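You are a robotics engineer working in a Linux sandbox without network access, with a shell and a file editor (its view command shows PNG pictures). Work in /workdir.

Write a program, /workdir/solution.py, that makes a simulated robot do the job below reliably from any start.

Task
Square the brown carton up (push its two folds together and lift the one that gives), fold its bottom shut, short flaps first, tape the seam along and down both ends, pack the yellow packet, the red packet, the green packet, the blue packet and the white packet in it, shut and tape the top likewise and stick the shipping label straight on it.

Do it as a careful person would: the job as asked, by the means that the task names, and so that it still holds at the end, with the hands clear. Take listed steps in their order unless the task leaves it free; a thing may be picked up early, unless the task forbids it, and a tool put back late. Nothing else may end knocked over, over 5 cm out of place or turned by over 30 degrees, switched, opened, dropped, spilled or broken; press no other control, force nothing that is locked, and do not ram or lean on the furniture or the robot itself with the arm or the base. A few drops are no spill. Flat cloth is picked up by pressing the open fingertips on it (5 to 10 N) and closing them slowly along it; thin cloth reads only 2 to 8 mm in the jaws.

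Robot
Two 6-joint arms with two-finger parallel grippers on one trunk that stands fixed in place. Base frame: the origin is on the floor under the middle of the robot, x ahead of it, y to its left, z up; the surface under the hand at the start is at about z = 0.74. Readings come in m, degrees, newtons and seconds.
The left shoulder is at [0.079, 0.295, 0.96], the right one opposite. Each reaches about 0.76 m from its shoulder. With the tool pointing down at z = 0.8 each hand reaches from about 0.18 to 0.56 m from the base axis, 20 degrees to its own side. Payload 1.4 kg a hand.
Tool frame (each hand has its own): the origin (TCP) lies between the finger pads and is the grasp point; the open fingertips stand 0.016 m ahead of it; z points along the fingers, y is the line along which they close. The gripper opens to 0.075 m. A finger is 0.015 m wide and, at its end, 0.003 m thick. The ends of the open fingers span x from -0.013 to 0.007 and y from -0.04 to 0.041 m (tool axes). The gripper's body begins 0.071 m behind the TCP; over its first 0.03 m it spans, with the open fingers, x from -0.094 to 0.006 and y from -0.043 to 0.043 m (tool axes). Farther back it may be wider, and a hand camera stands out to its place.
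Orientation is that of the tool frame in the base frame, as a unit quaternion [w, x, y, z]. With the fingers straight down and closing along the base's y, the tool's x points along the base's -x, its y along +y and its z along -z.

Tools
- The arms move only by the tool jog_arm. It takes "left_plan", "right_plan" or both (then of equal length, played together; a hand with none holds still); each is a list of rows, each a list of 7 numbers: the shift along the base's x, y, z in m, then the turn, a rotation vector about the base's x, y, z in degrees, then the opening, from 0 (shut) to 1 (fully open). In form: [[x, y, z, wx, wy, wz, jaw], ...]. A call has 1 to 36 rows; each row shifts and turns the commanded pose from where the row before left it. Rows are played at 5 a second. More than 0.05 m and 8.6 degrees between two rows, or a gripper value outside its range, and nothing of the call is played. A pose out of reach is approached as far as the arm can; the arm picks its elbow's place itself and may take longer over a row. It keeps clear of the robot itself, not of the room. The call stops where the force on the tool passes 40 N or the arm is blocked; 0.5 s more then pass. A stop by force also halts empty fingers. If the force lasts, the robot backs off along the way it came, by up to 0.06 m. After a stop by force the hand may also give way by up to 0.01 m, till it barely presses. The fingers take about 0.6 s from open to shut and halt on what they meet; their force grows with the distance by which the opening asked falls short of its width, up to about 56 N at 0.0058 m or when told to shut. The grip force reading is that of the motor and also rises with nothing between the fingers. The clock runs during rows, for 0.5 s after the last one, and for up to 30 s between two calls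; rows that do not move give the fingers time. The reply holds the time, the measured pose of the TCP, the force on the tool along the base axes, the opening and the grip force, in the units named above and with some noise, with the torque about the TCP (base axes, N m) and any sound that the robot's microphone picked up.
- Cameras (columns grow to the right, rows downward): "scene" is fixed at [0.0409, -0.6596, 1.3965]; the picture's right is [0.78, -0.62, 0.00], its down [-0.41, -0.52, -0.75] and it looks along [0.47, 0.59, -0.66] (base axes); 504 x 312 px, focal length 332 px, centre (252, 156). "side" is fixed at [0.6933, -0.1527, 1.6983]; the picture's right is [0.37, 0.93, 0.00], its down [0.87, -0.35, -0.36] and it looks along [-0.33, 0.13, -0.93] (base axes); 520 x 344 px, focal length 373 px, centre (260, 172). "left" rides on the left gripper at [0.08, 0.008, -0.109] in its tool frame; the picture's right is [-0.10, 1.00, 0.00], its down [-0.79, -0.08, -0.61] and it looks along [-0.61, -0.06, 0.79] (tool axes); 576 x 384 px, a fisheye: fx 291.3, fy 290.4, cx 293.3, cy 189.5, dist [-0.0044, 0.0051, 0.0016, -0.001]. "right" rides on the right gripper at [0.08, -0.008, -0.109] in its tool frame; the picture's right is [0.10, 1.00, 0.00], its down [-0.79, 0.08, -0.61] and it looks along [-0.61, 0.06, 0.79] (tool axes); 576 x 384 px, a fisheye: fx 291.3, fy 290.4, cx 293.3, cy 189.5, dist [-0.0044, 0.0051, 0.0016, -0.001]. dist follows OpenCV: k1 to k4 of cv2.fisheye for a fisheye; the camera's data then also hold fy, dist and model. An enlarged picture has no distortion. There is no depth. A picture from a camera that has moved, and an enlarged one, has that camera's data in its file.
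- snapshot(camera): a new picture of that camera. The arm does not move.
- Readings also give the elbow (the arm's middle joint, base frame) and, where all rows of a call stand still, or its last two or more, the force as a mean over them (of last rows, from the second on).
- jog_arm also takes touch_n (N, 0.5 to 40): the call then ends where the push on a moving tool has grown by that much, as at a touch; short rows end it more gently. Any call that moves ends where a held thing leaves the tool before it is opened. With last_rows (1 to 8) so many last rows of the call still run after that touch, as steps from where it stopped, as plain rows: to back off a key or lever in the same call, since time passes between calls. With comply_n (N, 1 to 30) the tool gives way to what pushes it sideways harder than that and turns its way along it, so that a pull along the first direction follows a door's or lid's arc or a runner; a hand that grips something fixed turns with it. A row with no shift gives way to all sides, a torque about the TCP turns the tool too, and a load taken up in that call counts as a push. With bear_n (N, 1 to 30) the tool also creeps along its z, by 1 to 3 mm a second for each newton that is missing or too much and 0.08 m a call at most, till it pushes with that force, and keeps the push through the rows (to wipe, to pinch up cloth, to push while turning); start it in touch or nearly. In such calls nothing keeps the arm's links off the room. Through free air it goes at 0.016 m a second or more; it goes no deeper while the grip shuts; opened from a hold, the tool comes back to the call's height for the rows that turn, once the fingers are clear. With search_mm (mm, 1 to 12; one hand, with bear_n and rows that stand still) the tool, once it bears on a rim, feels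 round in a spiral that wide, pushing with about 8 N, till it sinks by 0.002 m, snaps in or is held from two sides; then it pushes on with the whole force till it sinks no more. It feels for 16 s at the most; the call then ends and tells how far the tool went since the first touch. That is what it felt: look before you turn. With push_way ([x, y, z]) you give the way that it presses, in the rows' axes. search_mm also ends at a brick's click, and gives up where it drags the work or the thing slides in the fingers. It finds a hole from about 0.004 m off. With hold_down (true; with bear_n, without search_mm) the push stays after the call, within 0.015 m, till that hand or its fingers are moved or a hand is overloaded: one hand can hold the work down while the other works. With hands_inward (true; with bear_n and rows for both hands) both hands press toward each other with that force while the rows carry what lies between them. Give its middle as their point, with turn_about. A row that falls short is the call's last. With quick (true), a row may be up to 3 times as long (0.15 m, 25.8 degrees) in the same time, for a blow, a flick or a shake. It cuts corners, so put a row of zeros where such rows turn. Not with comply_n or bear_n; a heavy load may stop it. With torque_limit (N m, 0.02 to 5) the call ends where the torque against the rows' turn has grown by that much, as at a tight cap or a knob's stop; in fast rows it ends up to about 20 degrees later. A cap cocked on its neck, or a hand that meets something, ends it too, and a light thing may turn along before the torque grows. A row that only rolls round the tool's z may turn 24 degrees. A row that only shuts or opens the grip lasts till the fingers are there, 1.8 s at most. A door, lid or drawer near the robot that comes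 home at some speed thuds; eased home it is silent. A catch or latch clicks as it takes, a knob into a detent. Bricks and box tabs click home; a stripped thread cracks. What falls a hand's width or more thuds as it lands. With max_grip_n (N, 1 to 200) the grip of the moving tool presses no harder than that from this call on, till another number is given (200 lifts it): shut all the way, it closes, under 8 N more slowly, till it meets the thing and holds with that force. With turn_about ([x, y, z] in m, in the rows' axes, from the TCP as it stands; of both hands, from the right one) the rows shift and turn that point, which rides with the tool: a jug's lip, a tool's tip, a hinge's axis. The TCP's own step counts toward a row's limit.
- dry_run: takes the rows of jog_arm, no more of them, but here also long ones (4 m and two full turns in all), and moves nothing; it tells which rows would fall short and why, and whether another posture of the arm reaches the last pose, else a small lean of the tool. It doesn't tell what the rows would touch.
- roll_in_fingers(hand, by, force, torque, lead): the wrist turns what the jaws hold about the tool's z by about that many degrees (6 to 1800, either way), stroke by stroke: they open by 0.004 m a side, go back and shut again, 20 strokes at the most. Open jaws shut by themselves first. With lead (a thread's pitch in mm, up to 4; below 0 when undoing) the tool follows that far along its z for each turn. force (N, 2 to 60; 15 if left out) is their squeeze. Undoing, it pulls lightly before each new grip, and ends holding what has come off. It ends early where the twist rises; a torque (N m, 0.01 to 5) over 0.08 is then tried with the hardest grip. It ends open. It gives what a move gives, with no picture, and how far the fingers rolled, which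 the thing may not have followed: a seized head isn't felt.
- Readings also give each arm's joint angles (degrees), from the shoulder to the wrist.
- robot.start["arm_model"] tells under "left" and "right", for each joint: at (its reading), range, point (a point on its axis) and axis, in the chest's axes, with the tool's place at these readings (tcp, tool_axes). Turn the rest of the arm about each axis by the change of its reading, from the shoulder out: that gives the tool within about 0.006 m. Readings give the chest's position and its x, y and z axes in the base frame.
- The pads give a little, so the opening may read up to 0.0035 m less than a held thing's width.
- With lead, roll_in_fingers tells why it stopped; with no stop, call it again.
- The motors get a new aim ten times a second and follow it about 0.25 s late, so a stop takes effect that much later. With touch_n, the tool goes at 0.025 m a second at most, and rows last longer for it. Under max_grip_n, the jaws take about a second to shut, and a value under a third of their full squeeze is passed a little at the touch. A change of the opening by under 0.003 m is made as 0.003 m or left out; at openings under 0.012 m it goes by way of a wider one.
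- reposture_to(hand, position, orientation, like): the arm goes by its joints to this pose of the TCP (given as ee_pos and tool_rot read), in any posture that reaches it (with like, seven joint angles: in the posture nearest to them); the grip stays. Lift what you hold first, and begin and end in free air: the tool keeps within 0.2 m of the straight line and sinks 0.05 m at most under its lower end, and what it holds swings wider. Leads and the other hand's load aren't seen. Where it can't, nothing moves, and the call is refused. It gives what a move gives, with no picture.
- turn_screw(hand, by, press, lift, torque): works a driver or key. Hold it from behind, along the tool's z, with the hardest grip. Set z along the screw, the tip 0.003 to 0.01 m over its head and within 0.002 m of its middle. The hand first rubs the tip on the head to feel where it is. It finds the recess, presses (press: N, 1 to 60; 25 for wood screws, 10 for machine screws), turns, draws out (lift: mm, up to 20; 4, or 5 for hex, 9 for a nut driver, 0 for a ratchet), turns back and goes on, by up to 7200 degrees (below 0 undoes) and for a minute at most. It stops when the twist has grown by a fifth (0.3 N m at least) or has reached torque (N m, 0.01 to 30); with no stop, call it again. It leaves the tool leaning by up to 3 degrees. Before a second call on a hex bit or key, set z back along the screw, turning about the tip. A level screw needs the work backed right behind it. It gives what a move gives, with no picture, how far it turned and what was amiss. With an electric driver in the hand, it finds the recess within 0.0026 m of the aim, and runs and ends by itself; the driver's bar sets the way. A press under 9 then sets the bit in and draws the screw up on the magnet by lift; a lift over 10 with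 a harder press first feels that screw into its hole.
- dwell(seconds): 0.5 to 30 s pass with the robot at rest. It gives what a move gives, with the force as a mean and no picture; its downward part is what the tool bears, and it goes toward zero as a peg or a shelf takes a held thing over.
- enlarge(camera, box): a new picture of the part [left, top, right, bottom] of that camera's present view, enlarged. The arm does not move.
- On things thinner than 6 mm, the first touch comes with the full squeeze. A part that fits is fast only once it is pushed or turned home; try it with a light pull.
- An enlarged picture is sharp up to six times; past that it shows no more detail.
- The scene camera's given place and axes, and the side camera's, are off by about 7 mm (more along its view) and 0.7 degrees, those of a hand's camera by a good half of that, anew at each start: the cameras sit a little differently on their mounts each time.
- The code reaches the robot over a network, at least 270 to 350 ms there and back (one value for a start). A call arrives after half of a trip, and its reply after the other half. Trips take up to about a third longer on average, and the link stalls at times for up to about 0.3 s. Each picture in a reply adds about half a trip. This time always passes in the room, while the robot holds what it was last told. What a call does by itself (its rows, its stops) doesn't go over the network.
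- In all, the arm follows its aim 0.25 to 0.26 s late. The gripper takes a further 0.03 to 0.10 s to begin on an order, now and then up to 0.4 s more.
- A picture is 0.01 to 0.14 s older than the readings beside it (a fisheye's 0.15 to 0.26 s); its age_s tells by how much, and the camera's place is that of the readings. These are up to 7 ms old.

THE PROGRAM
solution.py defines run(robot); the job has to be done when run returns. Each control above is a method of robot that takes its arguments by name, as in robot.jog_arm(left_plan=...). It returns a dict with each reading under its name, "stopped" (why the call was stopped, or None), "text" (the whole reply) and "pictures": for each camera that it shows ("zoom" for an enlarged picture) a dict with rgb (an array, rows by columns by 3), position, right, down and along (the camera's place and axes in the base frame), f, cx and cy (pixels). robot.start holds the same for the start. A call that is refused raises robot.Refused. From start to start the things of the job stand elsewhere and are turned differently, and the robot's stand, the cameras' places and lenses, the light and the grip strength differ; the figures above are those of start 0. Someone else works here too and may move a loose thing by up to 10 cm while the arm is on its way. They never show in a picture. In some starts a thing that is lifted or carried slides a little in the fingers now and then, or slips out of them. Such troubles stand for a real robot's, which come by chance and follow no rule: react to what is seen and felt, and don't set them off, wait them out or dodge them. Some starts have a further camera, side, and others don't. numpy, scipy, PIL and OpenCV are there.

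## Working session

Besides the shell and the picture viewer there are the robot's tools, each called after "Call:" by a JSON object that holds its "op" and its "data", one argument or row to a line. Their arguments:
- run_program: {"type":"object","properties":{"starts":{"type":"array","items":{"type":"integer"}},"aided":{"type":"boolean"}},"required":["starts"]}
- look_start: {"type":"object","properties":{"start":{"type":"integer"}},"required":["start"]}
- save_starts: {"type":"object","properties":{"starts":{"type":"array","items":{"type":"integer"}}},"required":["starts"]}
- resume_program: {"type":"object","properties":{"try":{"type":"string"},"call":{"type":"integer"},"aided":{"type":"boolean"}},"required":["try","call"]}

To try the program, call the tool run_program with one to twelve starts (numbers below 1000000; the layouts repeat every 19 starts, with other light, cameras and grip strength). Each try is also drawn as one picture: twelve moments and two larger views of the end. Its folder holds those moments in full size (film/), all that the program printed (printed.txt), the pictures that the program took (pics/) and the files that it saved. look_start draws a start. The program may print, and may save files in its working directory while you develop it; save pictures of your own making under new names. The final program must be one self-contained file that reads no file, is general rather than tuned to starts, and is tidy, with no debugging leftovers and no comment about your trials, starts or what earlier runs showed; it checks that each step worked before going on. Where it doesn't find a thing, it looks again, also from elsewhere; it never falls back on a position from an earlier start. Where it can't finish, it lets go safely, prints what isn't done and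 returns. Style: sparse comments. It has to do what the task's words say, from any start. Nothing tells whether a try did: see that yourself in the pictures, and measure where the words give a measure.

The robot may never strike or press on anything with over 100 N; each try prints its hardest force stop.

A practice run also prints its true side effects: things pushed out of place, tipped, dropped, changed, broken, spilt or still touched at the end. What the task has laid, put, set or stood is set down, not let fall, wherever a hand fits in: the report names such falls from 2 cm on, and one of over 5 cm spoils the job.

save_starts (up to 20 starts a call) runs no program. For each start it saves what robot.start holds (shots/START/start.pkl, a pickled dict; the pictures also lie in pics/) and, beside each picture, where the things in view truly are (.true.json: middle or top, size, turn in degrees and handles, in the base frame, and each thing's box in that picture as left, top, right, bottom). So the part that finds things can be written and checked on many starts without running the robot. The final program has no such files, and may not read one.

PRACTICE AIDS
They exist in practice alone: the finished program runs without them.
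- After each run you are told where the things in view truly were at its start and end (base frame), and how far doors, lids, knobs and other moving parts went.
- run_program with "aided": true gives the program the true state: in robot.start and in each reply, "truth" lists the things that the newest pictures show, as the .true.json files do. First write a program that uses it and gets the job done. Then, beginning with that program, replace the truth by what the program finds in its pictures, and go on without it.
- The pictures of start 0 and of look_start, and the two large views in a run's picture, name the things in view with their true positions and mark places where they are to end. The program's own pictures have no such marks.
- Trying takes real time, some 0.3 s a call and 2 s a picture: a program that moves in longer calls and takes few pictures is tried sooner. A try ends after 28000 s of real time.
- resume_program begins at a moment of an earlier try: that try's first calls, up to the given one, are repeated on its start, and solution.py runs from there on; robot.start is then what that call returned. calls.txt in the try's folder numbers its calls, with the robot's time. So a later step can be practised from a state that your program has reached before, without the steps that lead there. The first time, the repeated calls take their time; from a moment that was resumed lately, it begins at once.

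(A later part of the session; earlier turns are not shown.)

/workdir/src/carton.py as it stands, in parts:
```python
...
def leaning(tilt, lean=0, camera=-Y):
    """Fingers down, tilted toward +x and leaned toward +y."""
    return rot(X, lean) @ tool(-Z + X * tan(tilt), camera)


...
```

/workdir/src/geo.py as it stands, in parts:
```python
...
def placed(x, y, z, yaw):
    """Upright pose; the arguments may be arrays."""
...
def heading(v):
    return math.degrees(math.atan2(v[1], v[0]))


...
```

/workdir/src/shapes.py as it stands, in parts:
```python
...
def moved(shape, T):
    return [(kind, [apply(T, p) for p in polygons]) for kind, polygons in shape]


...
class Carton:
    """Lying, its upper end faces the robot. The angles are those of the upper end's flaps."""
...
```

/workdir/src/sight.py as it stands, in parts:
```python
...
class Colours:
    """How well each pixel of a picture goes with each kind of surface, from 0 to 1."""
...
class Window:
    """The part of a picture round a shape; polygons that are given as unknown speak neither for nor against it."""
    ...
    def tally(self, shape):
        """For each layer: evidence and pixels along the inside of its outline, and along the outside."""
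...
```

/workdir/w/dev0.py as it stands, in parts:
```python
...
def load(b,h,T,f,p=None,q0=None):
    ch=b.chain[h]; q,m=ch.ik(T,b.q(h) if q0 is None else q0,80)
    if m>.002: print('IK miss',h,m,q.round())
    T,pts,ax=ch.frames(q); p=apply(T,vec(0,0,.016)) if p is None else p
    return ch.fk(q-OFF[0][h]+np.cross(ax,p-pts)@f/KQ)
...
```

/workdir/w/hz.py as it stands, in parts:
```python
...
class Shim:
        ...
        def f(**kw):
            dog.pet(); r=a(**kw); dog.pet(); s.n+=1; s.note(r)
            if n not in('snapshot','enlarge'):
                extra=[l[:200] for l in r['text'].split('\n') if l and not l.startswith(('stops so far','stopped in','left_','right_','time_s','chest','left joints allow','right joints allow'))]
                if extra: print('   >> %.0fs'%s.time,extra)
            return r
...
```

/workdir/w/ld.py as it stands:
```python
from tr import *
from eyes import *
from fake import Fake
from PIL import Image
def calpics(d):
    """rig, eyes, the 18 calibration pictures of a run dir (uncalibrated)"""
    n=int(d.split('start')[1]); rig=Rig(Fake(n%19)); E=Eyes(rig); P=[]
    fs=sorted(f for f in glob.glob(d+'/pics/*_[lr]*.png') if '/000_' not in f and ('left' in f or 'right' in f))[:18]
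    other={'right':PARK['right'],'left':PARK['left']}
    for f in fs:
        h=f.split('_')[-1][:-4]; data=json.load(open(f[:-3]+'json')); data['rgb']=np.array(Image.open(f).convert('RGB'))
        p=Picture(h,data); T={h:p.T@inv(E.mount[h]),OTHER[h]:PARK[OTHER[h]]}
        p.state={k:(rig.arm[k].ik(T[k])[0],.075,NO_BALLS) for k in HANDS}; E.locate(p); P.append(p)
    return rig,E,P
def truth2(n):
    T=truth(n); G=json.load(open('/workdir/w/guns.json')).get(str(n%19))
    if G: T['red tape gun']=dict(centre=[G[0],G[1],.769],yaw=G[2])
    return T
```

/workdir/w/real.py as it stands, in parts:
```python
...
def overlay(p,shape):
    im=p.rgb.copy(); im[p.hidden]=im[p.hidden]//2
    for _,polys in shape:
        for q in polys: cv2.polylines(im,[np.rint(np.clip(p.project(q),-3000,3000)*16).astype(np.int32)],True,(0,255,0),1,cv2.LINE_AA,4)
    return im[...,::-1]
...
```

```bash
cd /workdir
cat src/sight.py; ls runs/077_start1/pics | tail -8
```

```text
from shapes import *

# ---------------------------------------------------------------- finding things

TINTS = {'card': (57, 15, 0.28, 1.5), 'red': (3, 24, 0.5, 3), 'yellow': (80, 10, 0.55, 3), 'green': (135, 35, 0.32, 3),
         'blue': (-138, 35, 0.3, 3), 'disc': (61, 9, 0.42, 0.88), 'tape': (64, 12, 0.68, 3)}


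def ramp(value, middle, width):
    return np.clip((value - middle) / width + 0.5, 0, 1)


class Colours:
    """How well each pixel of a picture goes with each kind of surface, from 0 to 1."""

    def __init__(self, picture):
        rgb = (picture.rgb + np.float32(4)) / np.float32(picture.grey)
        a, b = np.log(rgb[..., 0] / rgb[..., 1]), np.log(rgb[..., 1] / rgb[..., 2])
        self.hue, self.strength, self.light = np.degrees(np.arctan2(b, a)), np.hypot(a, b), rgb.mean(-1)
        plain = np.float32((self.strength < 0.09) & (self.light > 0.45) & (self.light < 1.25) & ~picture.hidden)
        wide = [cv2.blur(cv2.blur(m, (41, 41)), (41, 41)) for m in (plain * self.light, plain)]
        self.above_table = self.light * (wide[1] + 0.02) / (wide[0] + 0.02)

    def share(self, kind):
        if kind in TINTS:
            hue, span, least, most = TINTS[kind]
            return (ramp(-np.abs(wrap(self.hue - hue)), -span, 6) * ramp(self.strength, least, 0.12)
                    * ramp(-self.strength, -most, 0.1) * ramp(self.light, 0.16, 0.06))
        if kind == 'table':
            return ramp(-self.strength, -0.13, 0.06) * ramp(self.light, 0.45, 0.1) * ramp(-self.light, -1.35, 0.15)
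        if kind == 'white':
            return ramp(self.above_table, 1.2, 0.12) * ramp(-self.strength, -0.4, 0.15)
        if kind == 'paper':
            return cv2.morphologyEx(self.share('white'), cv2.MORPH_CLOSE, np.ones((5, 5)))
        if kind == 'feeder':
            dark = ramp(-self.light, -0.8, 0.2) * ramp(-self.strength, -0.3, 0.1)
            return cv2.morphologyEx(np.maximum(dark, self.share('white')), cv2.MORPH_CLOSE, np.ones((5, 5)))
        if kind == 'roll':
            return np.minimum(self.share('tape') + self.share('red'), 1)
        colour, face = kind.split()
        parts = [colour, 'disc', 'red' if colour in ('yellow', 'white') else 'white']
        own = np.minimum(sum(map(self.share, parts)), 1)
        return cv2.morphologyEx(own, cv2.MORPH_CLOSE, np.ones((3, 3) if face == 'top' else (7, 7)))


def evidence(picture, kind):
    if picture.colours is None:
        picture.colours = Colours(picture)
    return np.float32(2 * picture.colours.share(kind) - 1) * ~picture.hidden


def paint(mask, picture, polygons, corner=0):
    uv = np.clip(picture.project(np.vstack(polygons)) - corner, -3000, 3000)
    for part in np.split(np.rint(uv * 16).astype(np.int32), np.cumsum([len(p) for p in polygons[:-1]], dtype=int)):
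        cv2.fillPoly(mask, [part], 1, shift=4)
    return mask


class Window:
    """The part of a picture round a shape; polygons that are given as unknown speak neither for nor against it."""

    def __init__(self, picture, shape, reach, unknown):
        points = np.vstack([p for _, polygons in shape for p in polygons])
        uv, border = picture.project(points), 12 + 300 * reach / norm(points - picture.T[:3, 3]).min()
        self.picture = picture
        self.lo = np.clip(uv.min(0) - border, 0, (picture.w - 1, picture.h - 1)).astype(int)
        hi = np.clip(uv.max(0) + border, self.lo + 1, (picture.w, picture.h)).astype(int)
        part = np.s_[self.lo[1]:hi[1], self.lo[0]:hi[0]]
        self.known = np.float32(~picture.hidden[part])
        if unknown:
            self.known *= 1 - paint(np.zeros_like(self.known), picture, unknown, self.lo)
        self.maps = [evidence(picture, kind)[part] * self.known for kind, _ in shape]

    def masks(self, shape):
        return [paint(np.zeros_like(self.known), self.picture, polygons, self.lo) for _, polygons in shape]

    def score(self, shape):
        return sum(np.vdot(mask, m) for mask, m in zip(self.masks(shape), self.maps))

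    def tally(self, shape):
        """For each layer: evidence and pixels along the inside of its outline, and along the outside."""
        out = []
        for mask, m in zip(self.masks(shape), self.maps):
            outside = cv2.dilate(mask, np.ones((13, 13))) - cv2.dilate(mask, np.ones((3, 3)))
            inside = cv2.erode(mask, np.ones((3, 3))) - cv2.erode(mask, np.ones((13, 13)))
            out.append([np.vdot(zone, values) for zone in (inside, outside) for values in (m, self.known)])
        return np.array(out)


def fit(pictures, shape_at, start, steps, unknown=()):
    """The numbers near start for which shape_at(numbers) fits the pictures best, and how well (-1 to 1)."""
    start, steps = np.array(start, float), np.array(steps, float)
    windows = [Window(p, shape_at(start), 3 * steps[0], unknown) for p in pictures]
    x = np.zeros(len(start))

    def cost(x):
        shape = shape_at(start + x * steps)
        return 3 * x @ x - sum(w.score(shape) for w in windows)

    for size in (1, -0.3):
        simplex = x + size * np.vstack([0 * x, np.eye(len(x))])
        x = minimize(cost, x, method='Nelder-Mead',
                     options=dict(initial_simplex=simplex, xatol=0.03, fatol=1e9, maxfev=50 * len(x))).x
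    tally = sum(w.tally(shape_at(start + x * steps)) for w in windows)
    inside, outside = tally[:, 0] / (tally[:, 1] + 30), tally[:, 2] / (tally[:, 3] + 30)
    return start + x * steps, float(np.mean(inside - outside) / 2)


SEARCH_CORNER, SEARCH_SHAPE, SEARCH_RES = vec(0.06, -0.82, 0), (220, 332), 0.004


def fused(pictures, kind, z):
    """The evidence of all pictures, laid on the level at height z."""
    total, count = np.zeros(SEARCH_SHAPE, np.float32), np.full(SEARCH_SHAPE, 0.3, np.float32)
    for p in pictures:
        flat, seen = p.from_above(evidence(p, kind), SEARCH_CORNER + Z * z, SEARCH_SHAPE, SEARCH_RES)
        cells = SEARCH_CORNER[:2] + np.moveaxis(np.indices(SEARCH_SHAPE), 0, -1) * SEARCH_RES
        weight = seen * np.clip(2 - 0.8 * norm(cells - p.T[:2, 3]) / max(p.T[2, 3] - z, 0.01), 0, 1)
        total += flat * weight
        count += weight
    return total / count


def search(pictures, shape, z, yaws, count, allowed):
    """The likeliest (x, y, yaw) of a shape whose origin is at height z, anywhere on the table."""
    half = int(max(norm(np.vstack(polygons)[:, :2]).max() for _, polygons in shape) / SEARCH_RES) + 5
    maps, scores = [fused(pictures, kind, z + polygons[0][:, 2].mean()) for kind, polygons in shape], []
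    for yaw in yaws:
        scores.append(0)
        for (_, polygons), m in zip(moved(shape, placed(0, 0, 0, yaw)), maps):
            mask = np.zeros((2 * half + 1,) * 2, np.float32)
            for p in polygons:
                cv2.fillPoly(mask, [np.rint((p[:, 1::-1] / SEARCH_RES + half) * 16).astype(np.int32)], 1, shift=4)
            ring = cv2.dilate(mask, np.ones((7, 7))) - mask
            scores[-1] += cv2.filter2D(m, -1, mask / mask.sum() - 0.5 * ring / ring.sum(), borderType=cv2.BORDER_CONSTANT)
    cells = SEARCH_CORNER[:2, None, None] + np.indices(SEARCH_SHAPE) * SEARCH_RES
    scores, found = np.where(allowed(*cells), scores, -9), []
    for _ in range(count):
        k, r, c = np.unravel_index(scores.argmax(), scores.shape)
        found.append(vec(*SEARCH_CORNER[:2] + vec(r, c) * SEARCH_RES, yaws[k]))
        scores[:, max(r - 10, 0):r + 10, max(c - 10, 0):c + 10] = -9
    return found


def best_views(pictures, shape, count):
    points = np.vstack([polygons[0] for _, polygons in shape])
    worth = [np.mean(p.shows(points) * (p.T[2, 3] - points[:, 2]) / norm(points - p.T[:3, 3]) ** 2) for p in pictures]
    return [pictures[k] for k in np.argsort(worth)[::-1][:count] if worth[k] > 0.2 * max(worth)]
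199_side.json
199_side.png
200_scene.json
200_scene.png
201_side.json
201_side.png
202_scene.json
202_scene.png
```

```bash
cd /workdir/w; python3 - <<'EOF'
from real import *
out=[]
for n in (154,159):
    pics,name,a,k,D,T=pickle.load(open('/workdir/runs/077_start1/see%d.pkl'%n,'rb'))
    out.append(overlay(pics[0],moved(GUN_SHAPE,D['room']['where']['gun'])))
cv2.imwrite('/tmp/m.jpg',np.hstack(out))
EOF
```

```text
(no output)
```

View /tmp/m.jpg

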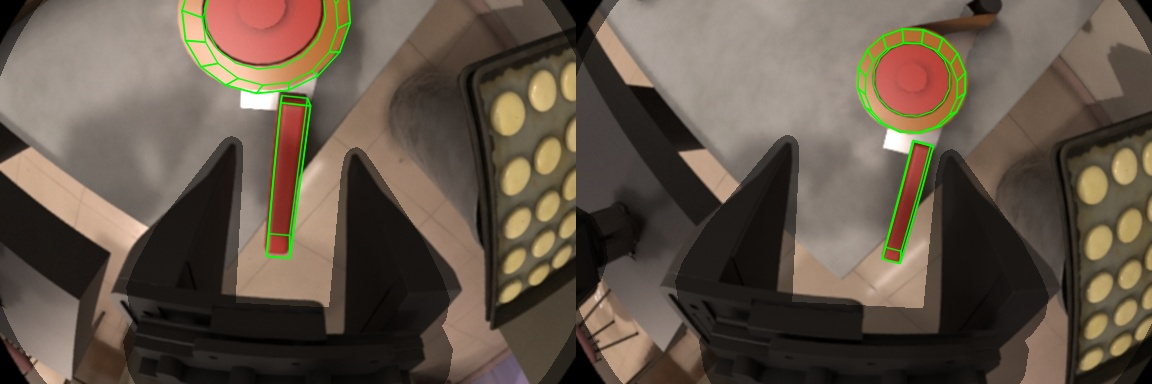

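```bash
cd /workdir; cat src/eyes.py | head -150; cd w; python3 - <<'EOF'
from real import *
for n,pts in ((154,[(195,40),(265,80),(340,20),(265,45),(290,130),(282,220),(400,130),(100,100),(370,230)]),(159,[(290,80),(335,125),(335,95),(330,200)])):
    pics,name,a,k,D,T=pickle.load(open('/workdir/runs/077_start1/see%d.pkl'%n,'rb'))
    p=pics[0]; C=Colours(p); print(p.grey)
    for u,v in pts: print((u,v),p.rgb[v,u],round(C.hue[v,u]),C.strength[v,u].round(2),C.light[v,u].round(2))
    G=D['room']['where']['gun']; f=lambda v:moved(GUN_SHAPE,placed(v[0],v[1],G[2,3],v[2]))
    v,q=fit(pics,f,(*G[:2,3],heading(G[:,0])),(.006,.006,4)); print(v,q,Window(p,f(v),.02,()).tally(f(v)))
EOF
```

```text
from rig import *

# ---------------------------------------------------------------- cameras

LOOKING_POSTURES = np.array([
    [-21, -33, 160, 18, 48, 64], [-17, 35, 89, 73, 41, 109], [40, 54, 42, 63, 86, 72], [66, -21, 159, 12, 152, -72],
    [68, 0, 145, -15, 139, -103], [56, 27, 93, 73, 121, -103], [24, 30, 66, 78, 69, -104],
    [-18, -28, 110, 69, 74, -91], [-25, 5, 85, 72, 90, 0]], float)
SPREADS = vec(0.6, 0.4, 0.4, 3, 2, 3, 0.0012, 0.002, 0.0007, 0.004, 0.004, 0.005, 0.007, 0.007, 0.007)
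BASE_BIAS = vec(0.0025, 0, 0.001)
KNOWN_TOPS = ((0.012, 0.004), (0.034, 0.001), (0.075, 0.002))


class Picture:
    """An image with its camera; T is the camera's pose (x right, y down, z along)."""

    def __init__(self, name, data):
        self.name, self.rgb = name, np.ascontiguousarray(data['rgb'])
        self.h, self.w = self.rgb.shape[:2]
        U, _, V = np.linalg.svd(np.column_stack([data['right'], data['down'], data['along']]))
        self.T = pose(data['position'], U @ V)
        self.f = vec(data['f'], data.get('fy', data['f']))
        self.c = vec(data['cx'], data['cy']) - 0.5
        self.k = np.array(data['dist']) if data.get('model') == 'fisheye' else None
        self.hidden = self.grey = self.state = self.colours = None

    def bend(self, th):
        t2 = th * th
        return th * (1 + t2 * (self.k[0] + t2 * (self.k[1] + t2 * (self.k[2] + t2 * self.k[3]))))

    def project(self, P):
        C = (P - self.T[:3, 3]) @ self.T[:3, :3]
        if self.k is None:
            return C[..., :2] / np.maximum(C[..., 2:], 1e-3) * self.f + self.c
        r = np.hypot(C[..., 0], C[..., 1]) + 1e-12
        th = np.minimum(np.arctan2(r, C[..., 2]), 1.9)
        return C[..., :2] * (self.bend(th) / r)[..., None] * self.f + self.c

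    def bearings(self, uv):
        m = (uv - self.c) / self.f
        if self.k is None:
            return unit(np.concatenate([m, np.ones_like(m[..., :1])], -1))
        r = norm(m) + 1e-12
        th = r.copy()
        for _ in range(4):
            th += r - self.bend(th)
        return np.concatenate([m * (np.sin(th) / r)[..., None], np.cos(th)[..., None]], -1)

    def inside(self, uv, border=0):
        return ((uv >= border) & (uv <= (self.w - 1 - border, self.h - 1 - border))).all(-1)

    def sample(self, image, uv):
        return image[np.clip(np.rint(uv[..., 1]), 0, self.h - 1).astype(int),
                     np.clip(np.rint(uv[..., 0]), 0, self.w - 1).astype(int)]

    def shows(self, P):
        uv = self.project(P)
        return self.inside(uv, 2) & ~self.sample(self.hidden, uv)

    def from_above(self, image, corner, shape, res):
        """The image laid on a level grid that starts at corner (rows along x), and where that shows the room."""
        coarse = (shape[0] // 4, shape[1] // 4)
        plane = corner + np.pad((grid(*map(np.arange, coarse)) * 4 + 1.5) * res, ((0, 0), (0, 1))).reshape(*coarse, 3)
        uv = cv2.resize(self.project(plane).astype(np.float32), shape[::-1])
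        return cv2.remap(image, uv, None, cv2.INTER_LINEAR), cv2.remap(np.uint8(~self.hidden), uv, None, cv2.INTER_NEAREST)

    def hide(self, groups):
        """Marks the pixels behind the convex hull of each group of spheres."""
        mask = np.zeros((self.h, self.w), np.uint8)
        turns = np.linspace(0, 2 * np.pi, 12, endpoint=False)[:, None]
        for balls in groups:
            ray = balls[:, :3] - self.T[:3, 3]
            seen = ray @ self.T[:3, 2] > np.maximum(0.025, balls[:, 3])
            if seen.any():
                a = unit(np.cross(ray[seen], self.T[:3, 0]))[:, None]
                b = np.cross(unit(ray[seen])[:, None], a)
                rim = balls[seen, None, :3] + (a * np.cos(turns) + b * np.sin(turns)) * balls[seen, None, 3:]
                uv = np.clip(self.project(rim).reshape(-1, 2), -5000, 5000)
                cv2.fillConvexPoly(mask, cv2.convexHull(uv.astype(np.int32)), 1)
        if self.k is not None:
            cv2.circle(mask, tuple(int(c) for c in self.c), int(self.f[0] * 1.08) + 100, 1, 200)
        self.hidden = mask > 0


class Eyes:
    """Takes pictures with the hand cameras and gives them the places from which they were truly taken."""

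    def __init__(self, rig):
        self.rig = rig
        self.mount = {h: inv(rig.read(h)) @ Picture(h, rig.reply['pictures'][h]).T for h in HANDS}
        self.grey = {h: None for h in HANDS}
        self.bare = {h: Picture(h, rig.reply['pictures'][h]) for h in HANDS}
        for h, picture in self.bare.items():
            picture.state = {h: (rig.arm[h].zeroed, STROKE, NO_BALLS)}
            self.locate(picture)
            picture.T = pose()

    def take(self, h):
        rig = self.rig
        for _ in range(4):
            before = rig.read(h)
            picture = Picture(h, rig.call('snapshot', camera=h)['pictures'][h])
            if angle(before, rig.read(h)) < 0.12 and norm((before - rig.read(h))[:3, 3]) < 0.0005:
                break
        picture.state = {k: (rig.arm[k].ik(rig.read(k))[0], rig.opening(k), rig.load[k].balls) for k in HANDS}
        self.locate(picture)
        return picture

    def locate(self, picture):
        groups, n = [], len(FINGER_BALLS)
        for h, (q, opening, load) in picture.state.items():
            arm, own = self.rig.arm[h], picture.name == h
            if own:
                picture.T = arm.fk(arm.true(q)) @ self.mount[h]
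            B = arm.balls(arm.true(q), np.vstack([hand_balls(opening), load])) + (0, 0, 0, 0.003 if own else 0.008)
            hand = B[15 + 2 * n:]
            groups += [B[k:k + 2] for k in range(14)] + [B[15:15 + n], B[15 + n:15 + 2 * n], hand[:10], hand[9:11]]
            groups += [hand[k:k + 1] for k in range(15, len(hand))] + ([] if own else [hand[10:15]])
        picture.hide(groups)
        picture.grey = self.grey[picture.name]

    def calibrate(self, pictures):
        """Finds the joints' offsets, the cameras' mounts and the table's grey from views of the table."""
        drawn = dict(self.mount)
        x = self.adjust(pictures, drawn, np.zeros(30), tracks(pictures, TABLE + 0.022, 0.1, 0.003, 0.045))
        self.adjust(pictures, drawn, x, [t for top, doubt in KNOWN_TOPS for t in tracks(pictures, TABLE + top, doubt, 0.00125, 0.01)])
        table = np.pad(grid(np.arange(0.3, 0.6, 0.01), np.arange(-0.55, 0.15, 0.01)), ((0, 0), (0, 1))) + Z * TABLE
        for h in HANDS:
            seen = np.vstack([p.sample(p.rgb, p.project(table))[p.shows(table)] for p in pictures if p.name == h]) + 4.0
            seen = seen[(seen.mean(1) > 70) & (seen.mean(1) < 205)]
            warmth = seen[:, 0] / seen[:, 2]
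            self.grey[h] = np.median(seen[np.abs(warmth / np.percentile(warmth, 20) - 1) < 0.06], 0)
        for p in pictures:
            self.locate(p)

    def adjust(self, pictures, drawn, x, found):
        """Bundle adjustment over the offsets and the mounts (x, in units of their spread)."""
        arms = self.rig.arm
        view, point, bearing = map(np.array, zip(*[(k, n, b) for n, (_, _, seen) in enumerate(found) for k, b in seen]))
        start, doubt = np.array([t[0] for t in found]), np.array([t[1] for t in found])
        joints = [arms[p.name].true(p.state[p.name][0]) - arms[p.name].offset for p in pictures]

        def model(x):
            return {h: (v[:6], arms[h].cancelling(v[:6]) + v[6:9] + BASE_BIAS, drawn[h] @ pose(v[9:12], rotv(v[12:])))
                    for h, v in zip(HANDS, x.reshape(2, -1) * SPREADS)}

        def cameras(x):
            M = model(x)
            return np.array([shifted(arms[p.name].fk(q + M[p.name][0]), M[p.name][1] - arms[p.name].shift) @ M[p.name][2]
                             for p, q in zip(pictures, joints)])
[147. 137. 128.]
(195, 40) [254 200 169] 31 0.19 1.53
(265, 80) [229 171 134] 38 0.27 1.31
(340, 20) [174 103  43] 60 0.87 0.79
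(265, 45) [217 113 105] 0 0.57 1.07
(290, 130) [165  60  53] 3 0.9 0.69
(282, 220) [128  42  35] 6 0.99 0.51
(400, 130) [99 85 75] 34 0.09 0.66
(100, 100) [166 154 145] -74 0.01 1.16
(370, 230) [45 37 33] 18 0.11 0.31
[ 0.3921 -0.4676 27.0796] 0.40196600556373596 [[ 1905.961   2983.     -1776.7456  3450.    ]
 [ -419.6898  1447.     -1216.9236  1595.    ]]
[147. 137. 128.]
(290, 80) [207 147 106] 43 0.36 1.13
(335, 125) [193 129  83] 48 0.48 1.0
(335, 95) [185  83  76] 1 0.71 0.85
(330, 200) [126  43  36] 6 0.95 0.51
[ 0.3778 -0.4726 29.0772] 0.7411197423934937 [[ 2863.4536  2926.     -3560.      3560.    ]
 [   82.8162  1980.     -2188.7595  2260.    ]]
```

```bash
cd /workdir/w; cat sim.py; python3 - <<'EOF'
from real import *
k,n,first,D=pickle.load(open(sorted(__import__('glob').glob('/workdir/states/1/36*.pkl'))[0],'rb'))
A=D['rig']['arm']['left']
for x,y,yaw in ((.377,-.158,-44),(.39,-.17,-41),(.42,-.17,-41),(.36,-.15,-35)):
  for fl in (0,1):
    c=Carton(x,y,yaw,standing=True,floored=fl)
    print(x,y,yaw,fl,[[int(min(A.ik(c.rim()@tip(vec(-.085,0,z),rot(Z,tw)@leaning(t,0,-X)))[1] for z in(0,.06))) for t in (12,20,28,36,44)] for tw in(0,15,-15)],A.ik(c.rim()@tip(vec(-.085,0,0),leaning(28,0,-X)))[0].round())
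EOF
```

```text
"""kinematic rehearsal of the whole job: beliefs are truth"""
from ld import *
import job, room, carton, things, geo, rig as rigm
from job import *
def gunof(n):
    T=truth2(n)
    if 'red tape gun' in T: t=T['red tape gun']; return placed(*t['centre'],t['yaw'])
    c=T['brown carton']; p=apply(placed(*c['centre'],c['yaw']),vec(.29,0,0)); return placed(p[0]-.02,p[1]-.085,.769,4)
EDGE={4:.312,18:.316,3:.264,5:.264,10:.264}
def setup(n):
    f=Fake(n); J=Job(f); R=J.room; T=truth2(n); r=J.rig
    R.edge=EDGE.get(n,.16); R.put('gun',gunof(n)); R.right_edge=R.where['gun'][1,3]-.12; R.wood=T['shipping label']['centre'][1]+.13
    for c in COLOURS: t=T[c+' packet']; R.put(c,placed(*t['centre'],t['yaw']))
    t=T['shipping label']; R.put('label',placed(*t['centre'],t['yaw']))
    t=T['brown carton']; p=apply(placed(*t['centre'],t['yaw']),X*.0855); R.put_carton(Carton(p[0],p[1],t['yaw'],shear=87))
    r.things['leaflet']=[Box(placed(max(R.edge+.44,T['white packet']['centre'][0]+.08),-.17,TABLE,0)@pose((0.1,0,0.15),rot(Y,12)),(0.12,0.44,0.33))]; del r.things['unexplored']
    R.again=lambda *a:True; R.fit_carton=lambda *a:True; R.eyes.take=lambda h:type('P',(),dict(T=r.tool(h)@R.eyes.mount[h]))
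    r.grip0=r.grip
    def grip(h,jaw,force=None,hold=3):
        if jaw==0 and force: jaw={8:.05,200:.022}.get(force,.003)
        r.grip0(h,jaw,force,hold); return jaw
    r.grip=grip
    return f,J
def wrapfits():
    f0=carton.first_that_fits
    def f1(options,ease,enough,what):
        o=f0(options,ease,enough,what); e=ease(o)
        if e<enough: LOG.append('%s %.0f'%(what[:12],e))
        return o
    carton.first_that_fits=things.first_that_fits=f1
LOG=[]
if __name__=='__main__':
  import traceback; wrapfits()
  for n in map(int,sys.argv[1:]):
    f,J=setup(n); LOG.clear(); t0=time.process_time(); ts=[]
    for o,name in((J.packets,'pick'),(J.carton,'slide')):
        def w(*a,g=getattr(o,name),name=name): LOG.append(a[0][0]+a[1][0].upper() if name=='pick' else 'slide(%.2f %.2f %.0f)'%(a[0].x,a[0].y,a[0].yaw)); return g(*a)
        setattr(o,name,w)
    for k,(what,step,*a) in enumerate(J.steps()[1:]):
        try: step(*a); ts.append(round(f.t)); LOG.append('|')
        except Trouble as e: print(n,'FAIL',what,':',e,[l.name+':%d'%l.lineno for l in traceback.extract_tb(e.__traceback__)[1:]]); break
    print(n,' '.join(LOG),'t',ts[-1:], 'cpu %.0f'%(time.process_time()-t0),flush=True)
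0.377 -0.158 -44 0 [[-13, 12, 29, 43, 57], [-14, 9, 24, 38, 51], [-12, 13, 30, 44, 59]] [59. 28. 82. 43. 97. 13.]
0.377 -0.158 -44 1 [[17, 33, 47, 61, 60], [16, 30, 43, 56, 64], [18, 34, 48, 63, 58]] [59. 32. 94. 26. 97. 13.]
0.39 -0.17 -41 0 [[-31, 5, 25, 41, 55], [-33, 0, 20, 34, 48], [-31, 7, 27, 43, 58]] [59. 32. 75. 46. 98. 16.]
0.39 -0.17 -41 1 [[11, 29, 44, 59, 65], [10, 26, 40, 53, 62], [12, 31, 46, 61, 63]] [59. 36. 87. 29. 98. 16.]
0.42 -0.17 -41 0 [[-49, -10, 23, 39, 55], [-50, -15, 17, 34, 48], [-49, -9, 24, 41, 56]] [56. 36. 68. 48. 97. 13.]
0.42 -0.17 -41 1 [[-4, 26, 43, 58, 70], [-6, 23, 38, 52, 65], [-4, 27, 44, 59, 68]] [56. 40. 82. 31. 97. 13.]
0.36 -0.15 -35 0 [[-10, 13, 27, 40, 53], [-13, 8, 21, 32, 43], [-7, 15, 31, 45, 58]] [ 63.  26.  83.  45. 103.  25.]
0.36 -0.15 -35 1 [[19, 33, 46, 58, 60], [17, 29, 39, 50, 56], [20, 35, 49, 63, 56]] [ 63.  31.  96.  28. 103.  25.]
```

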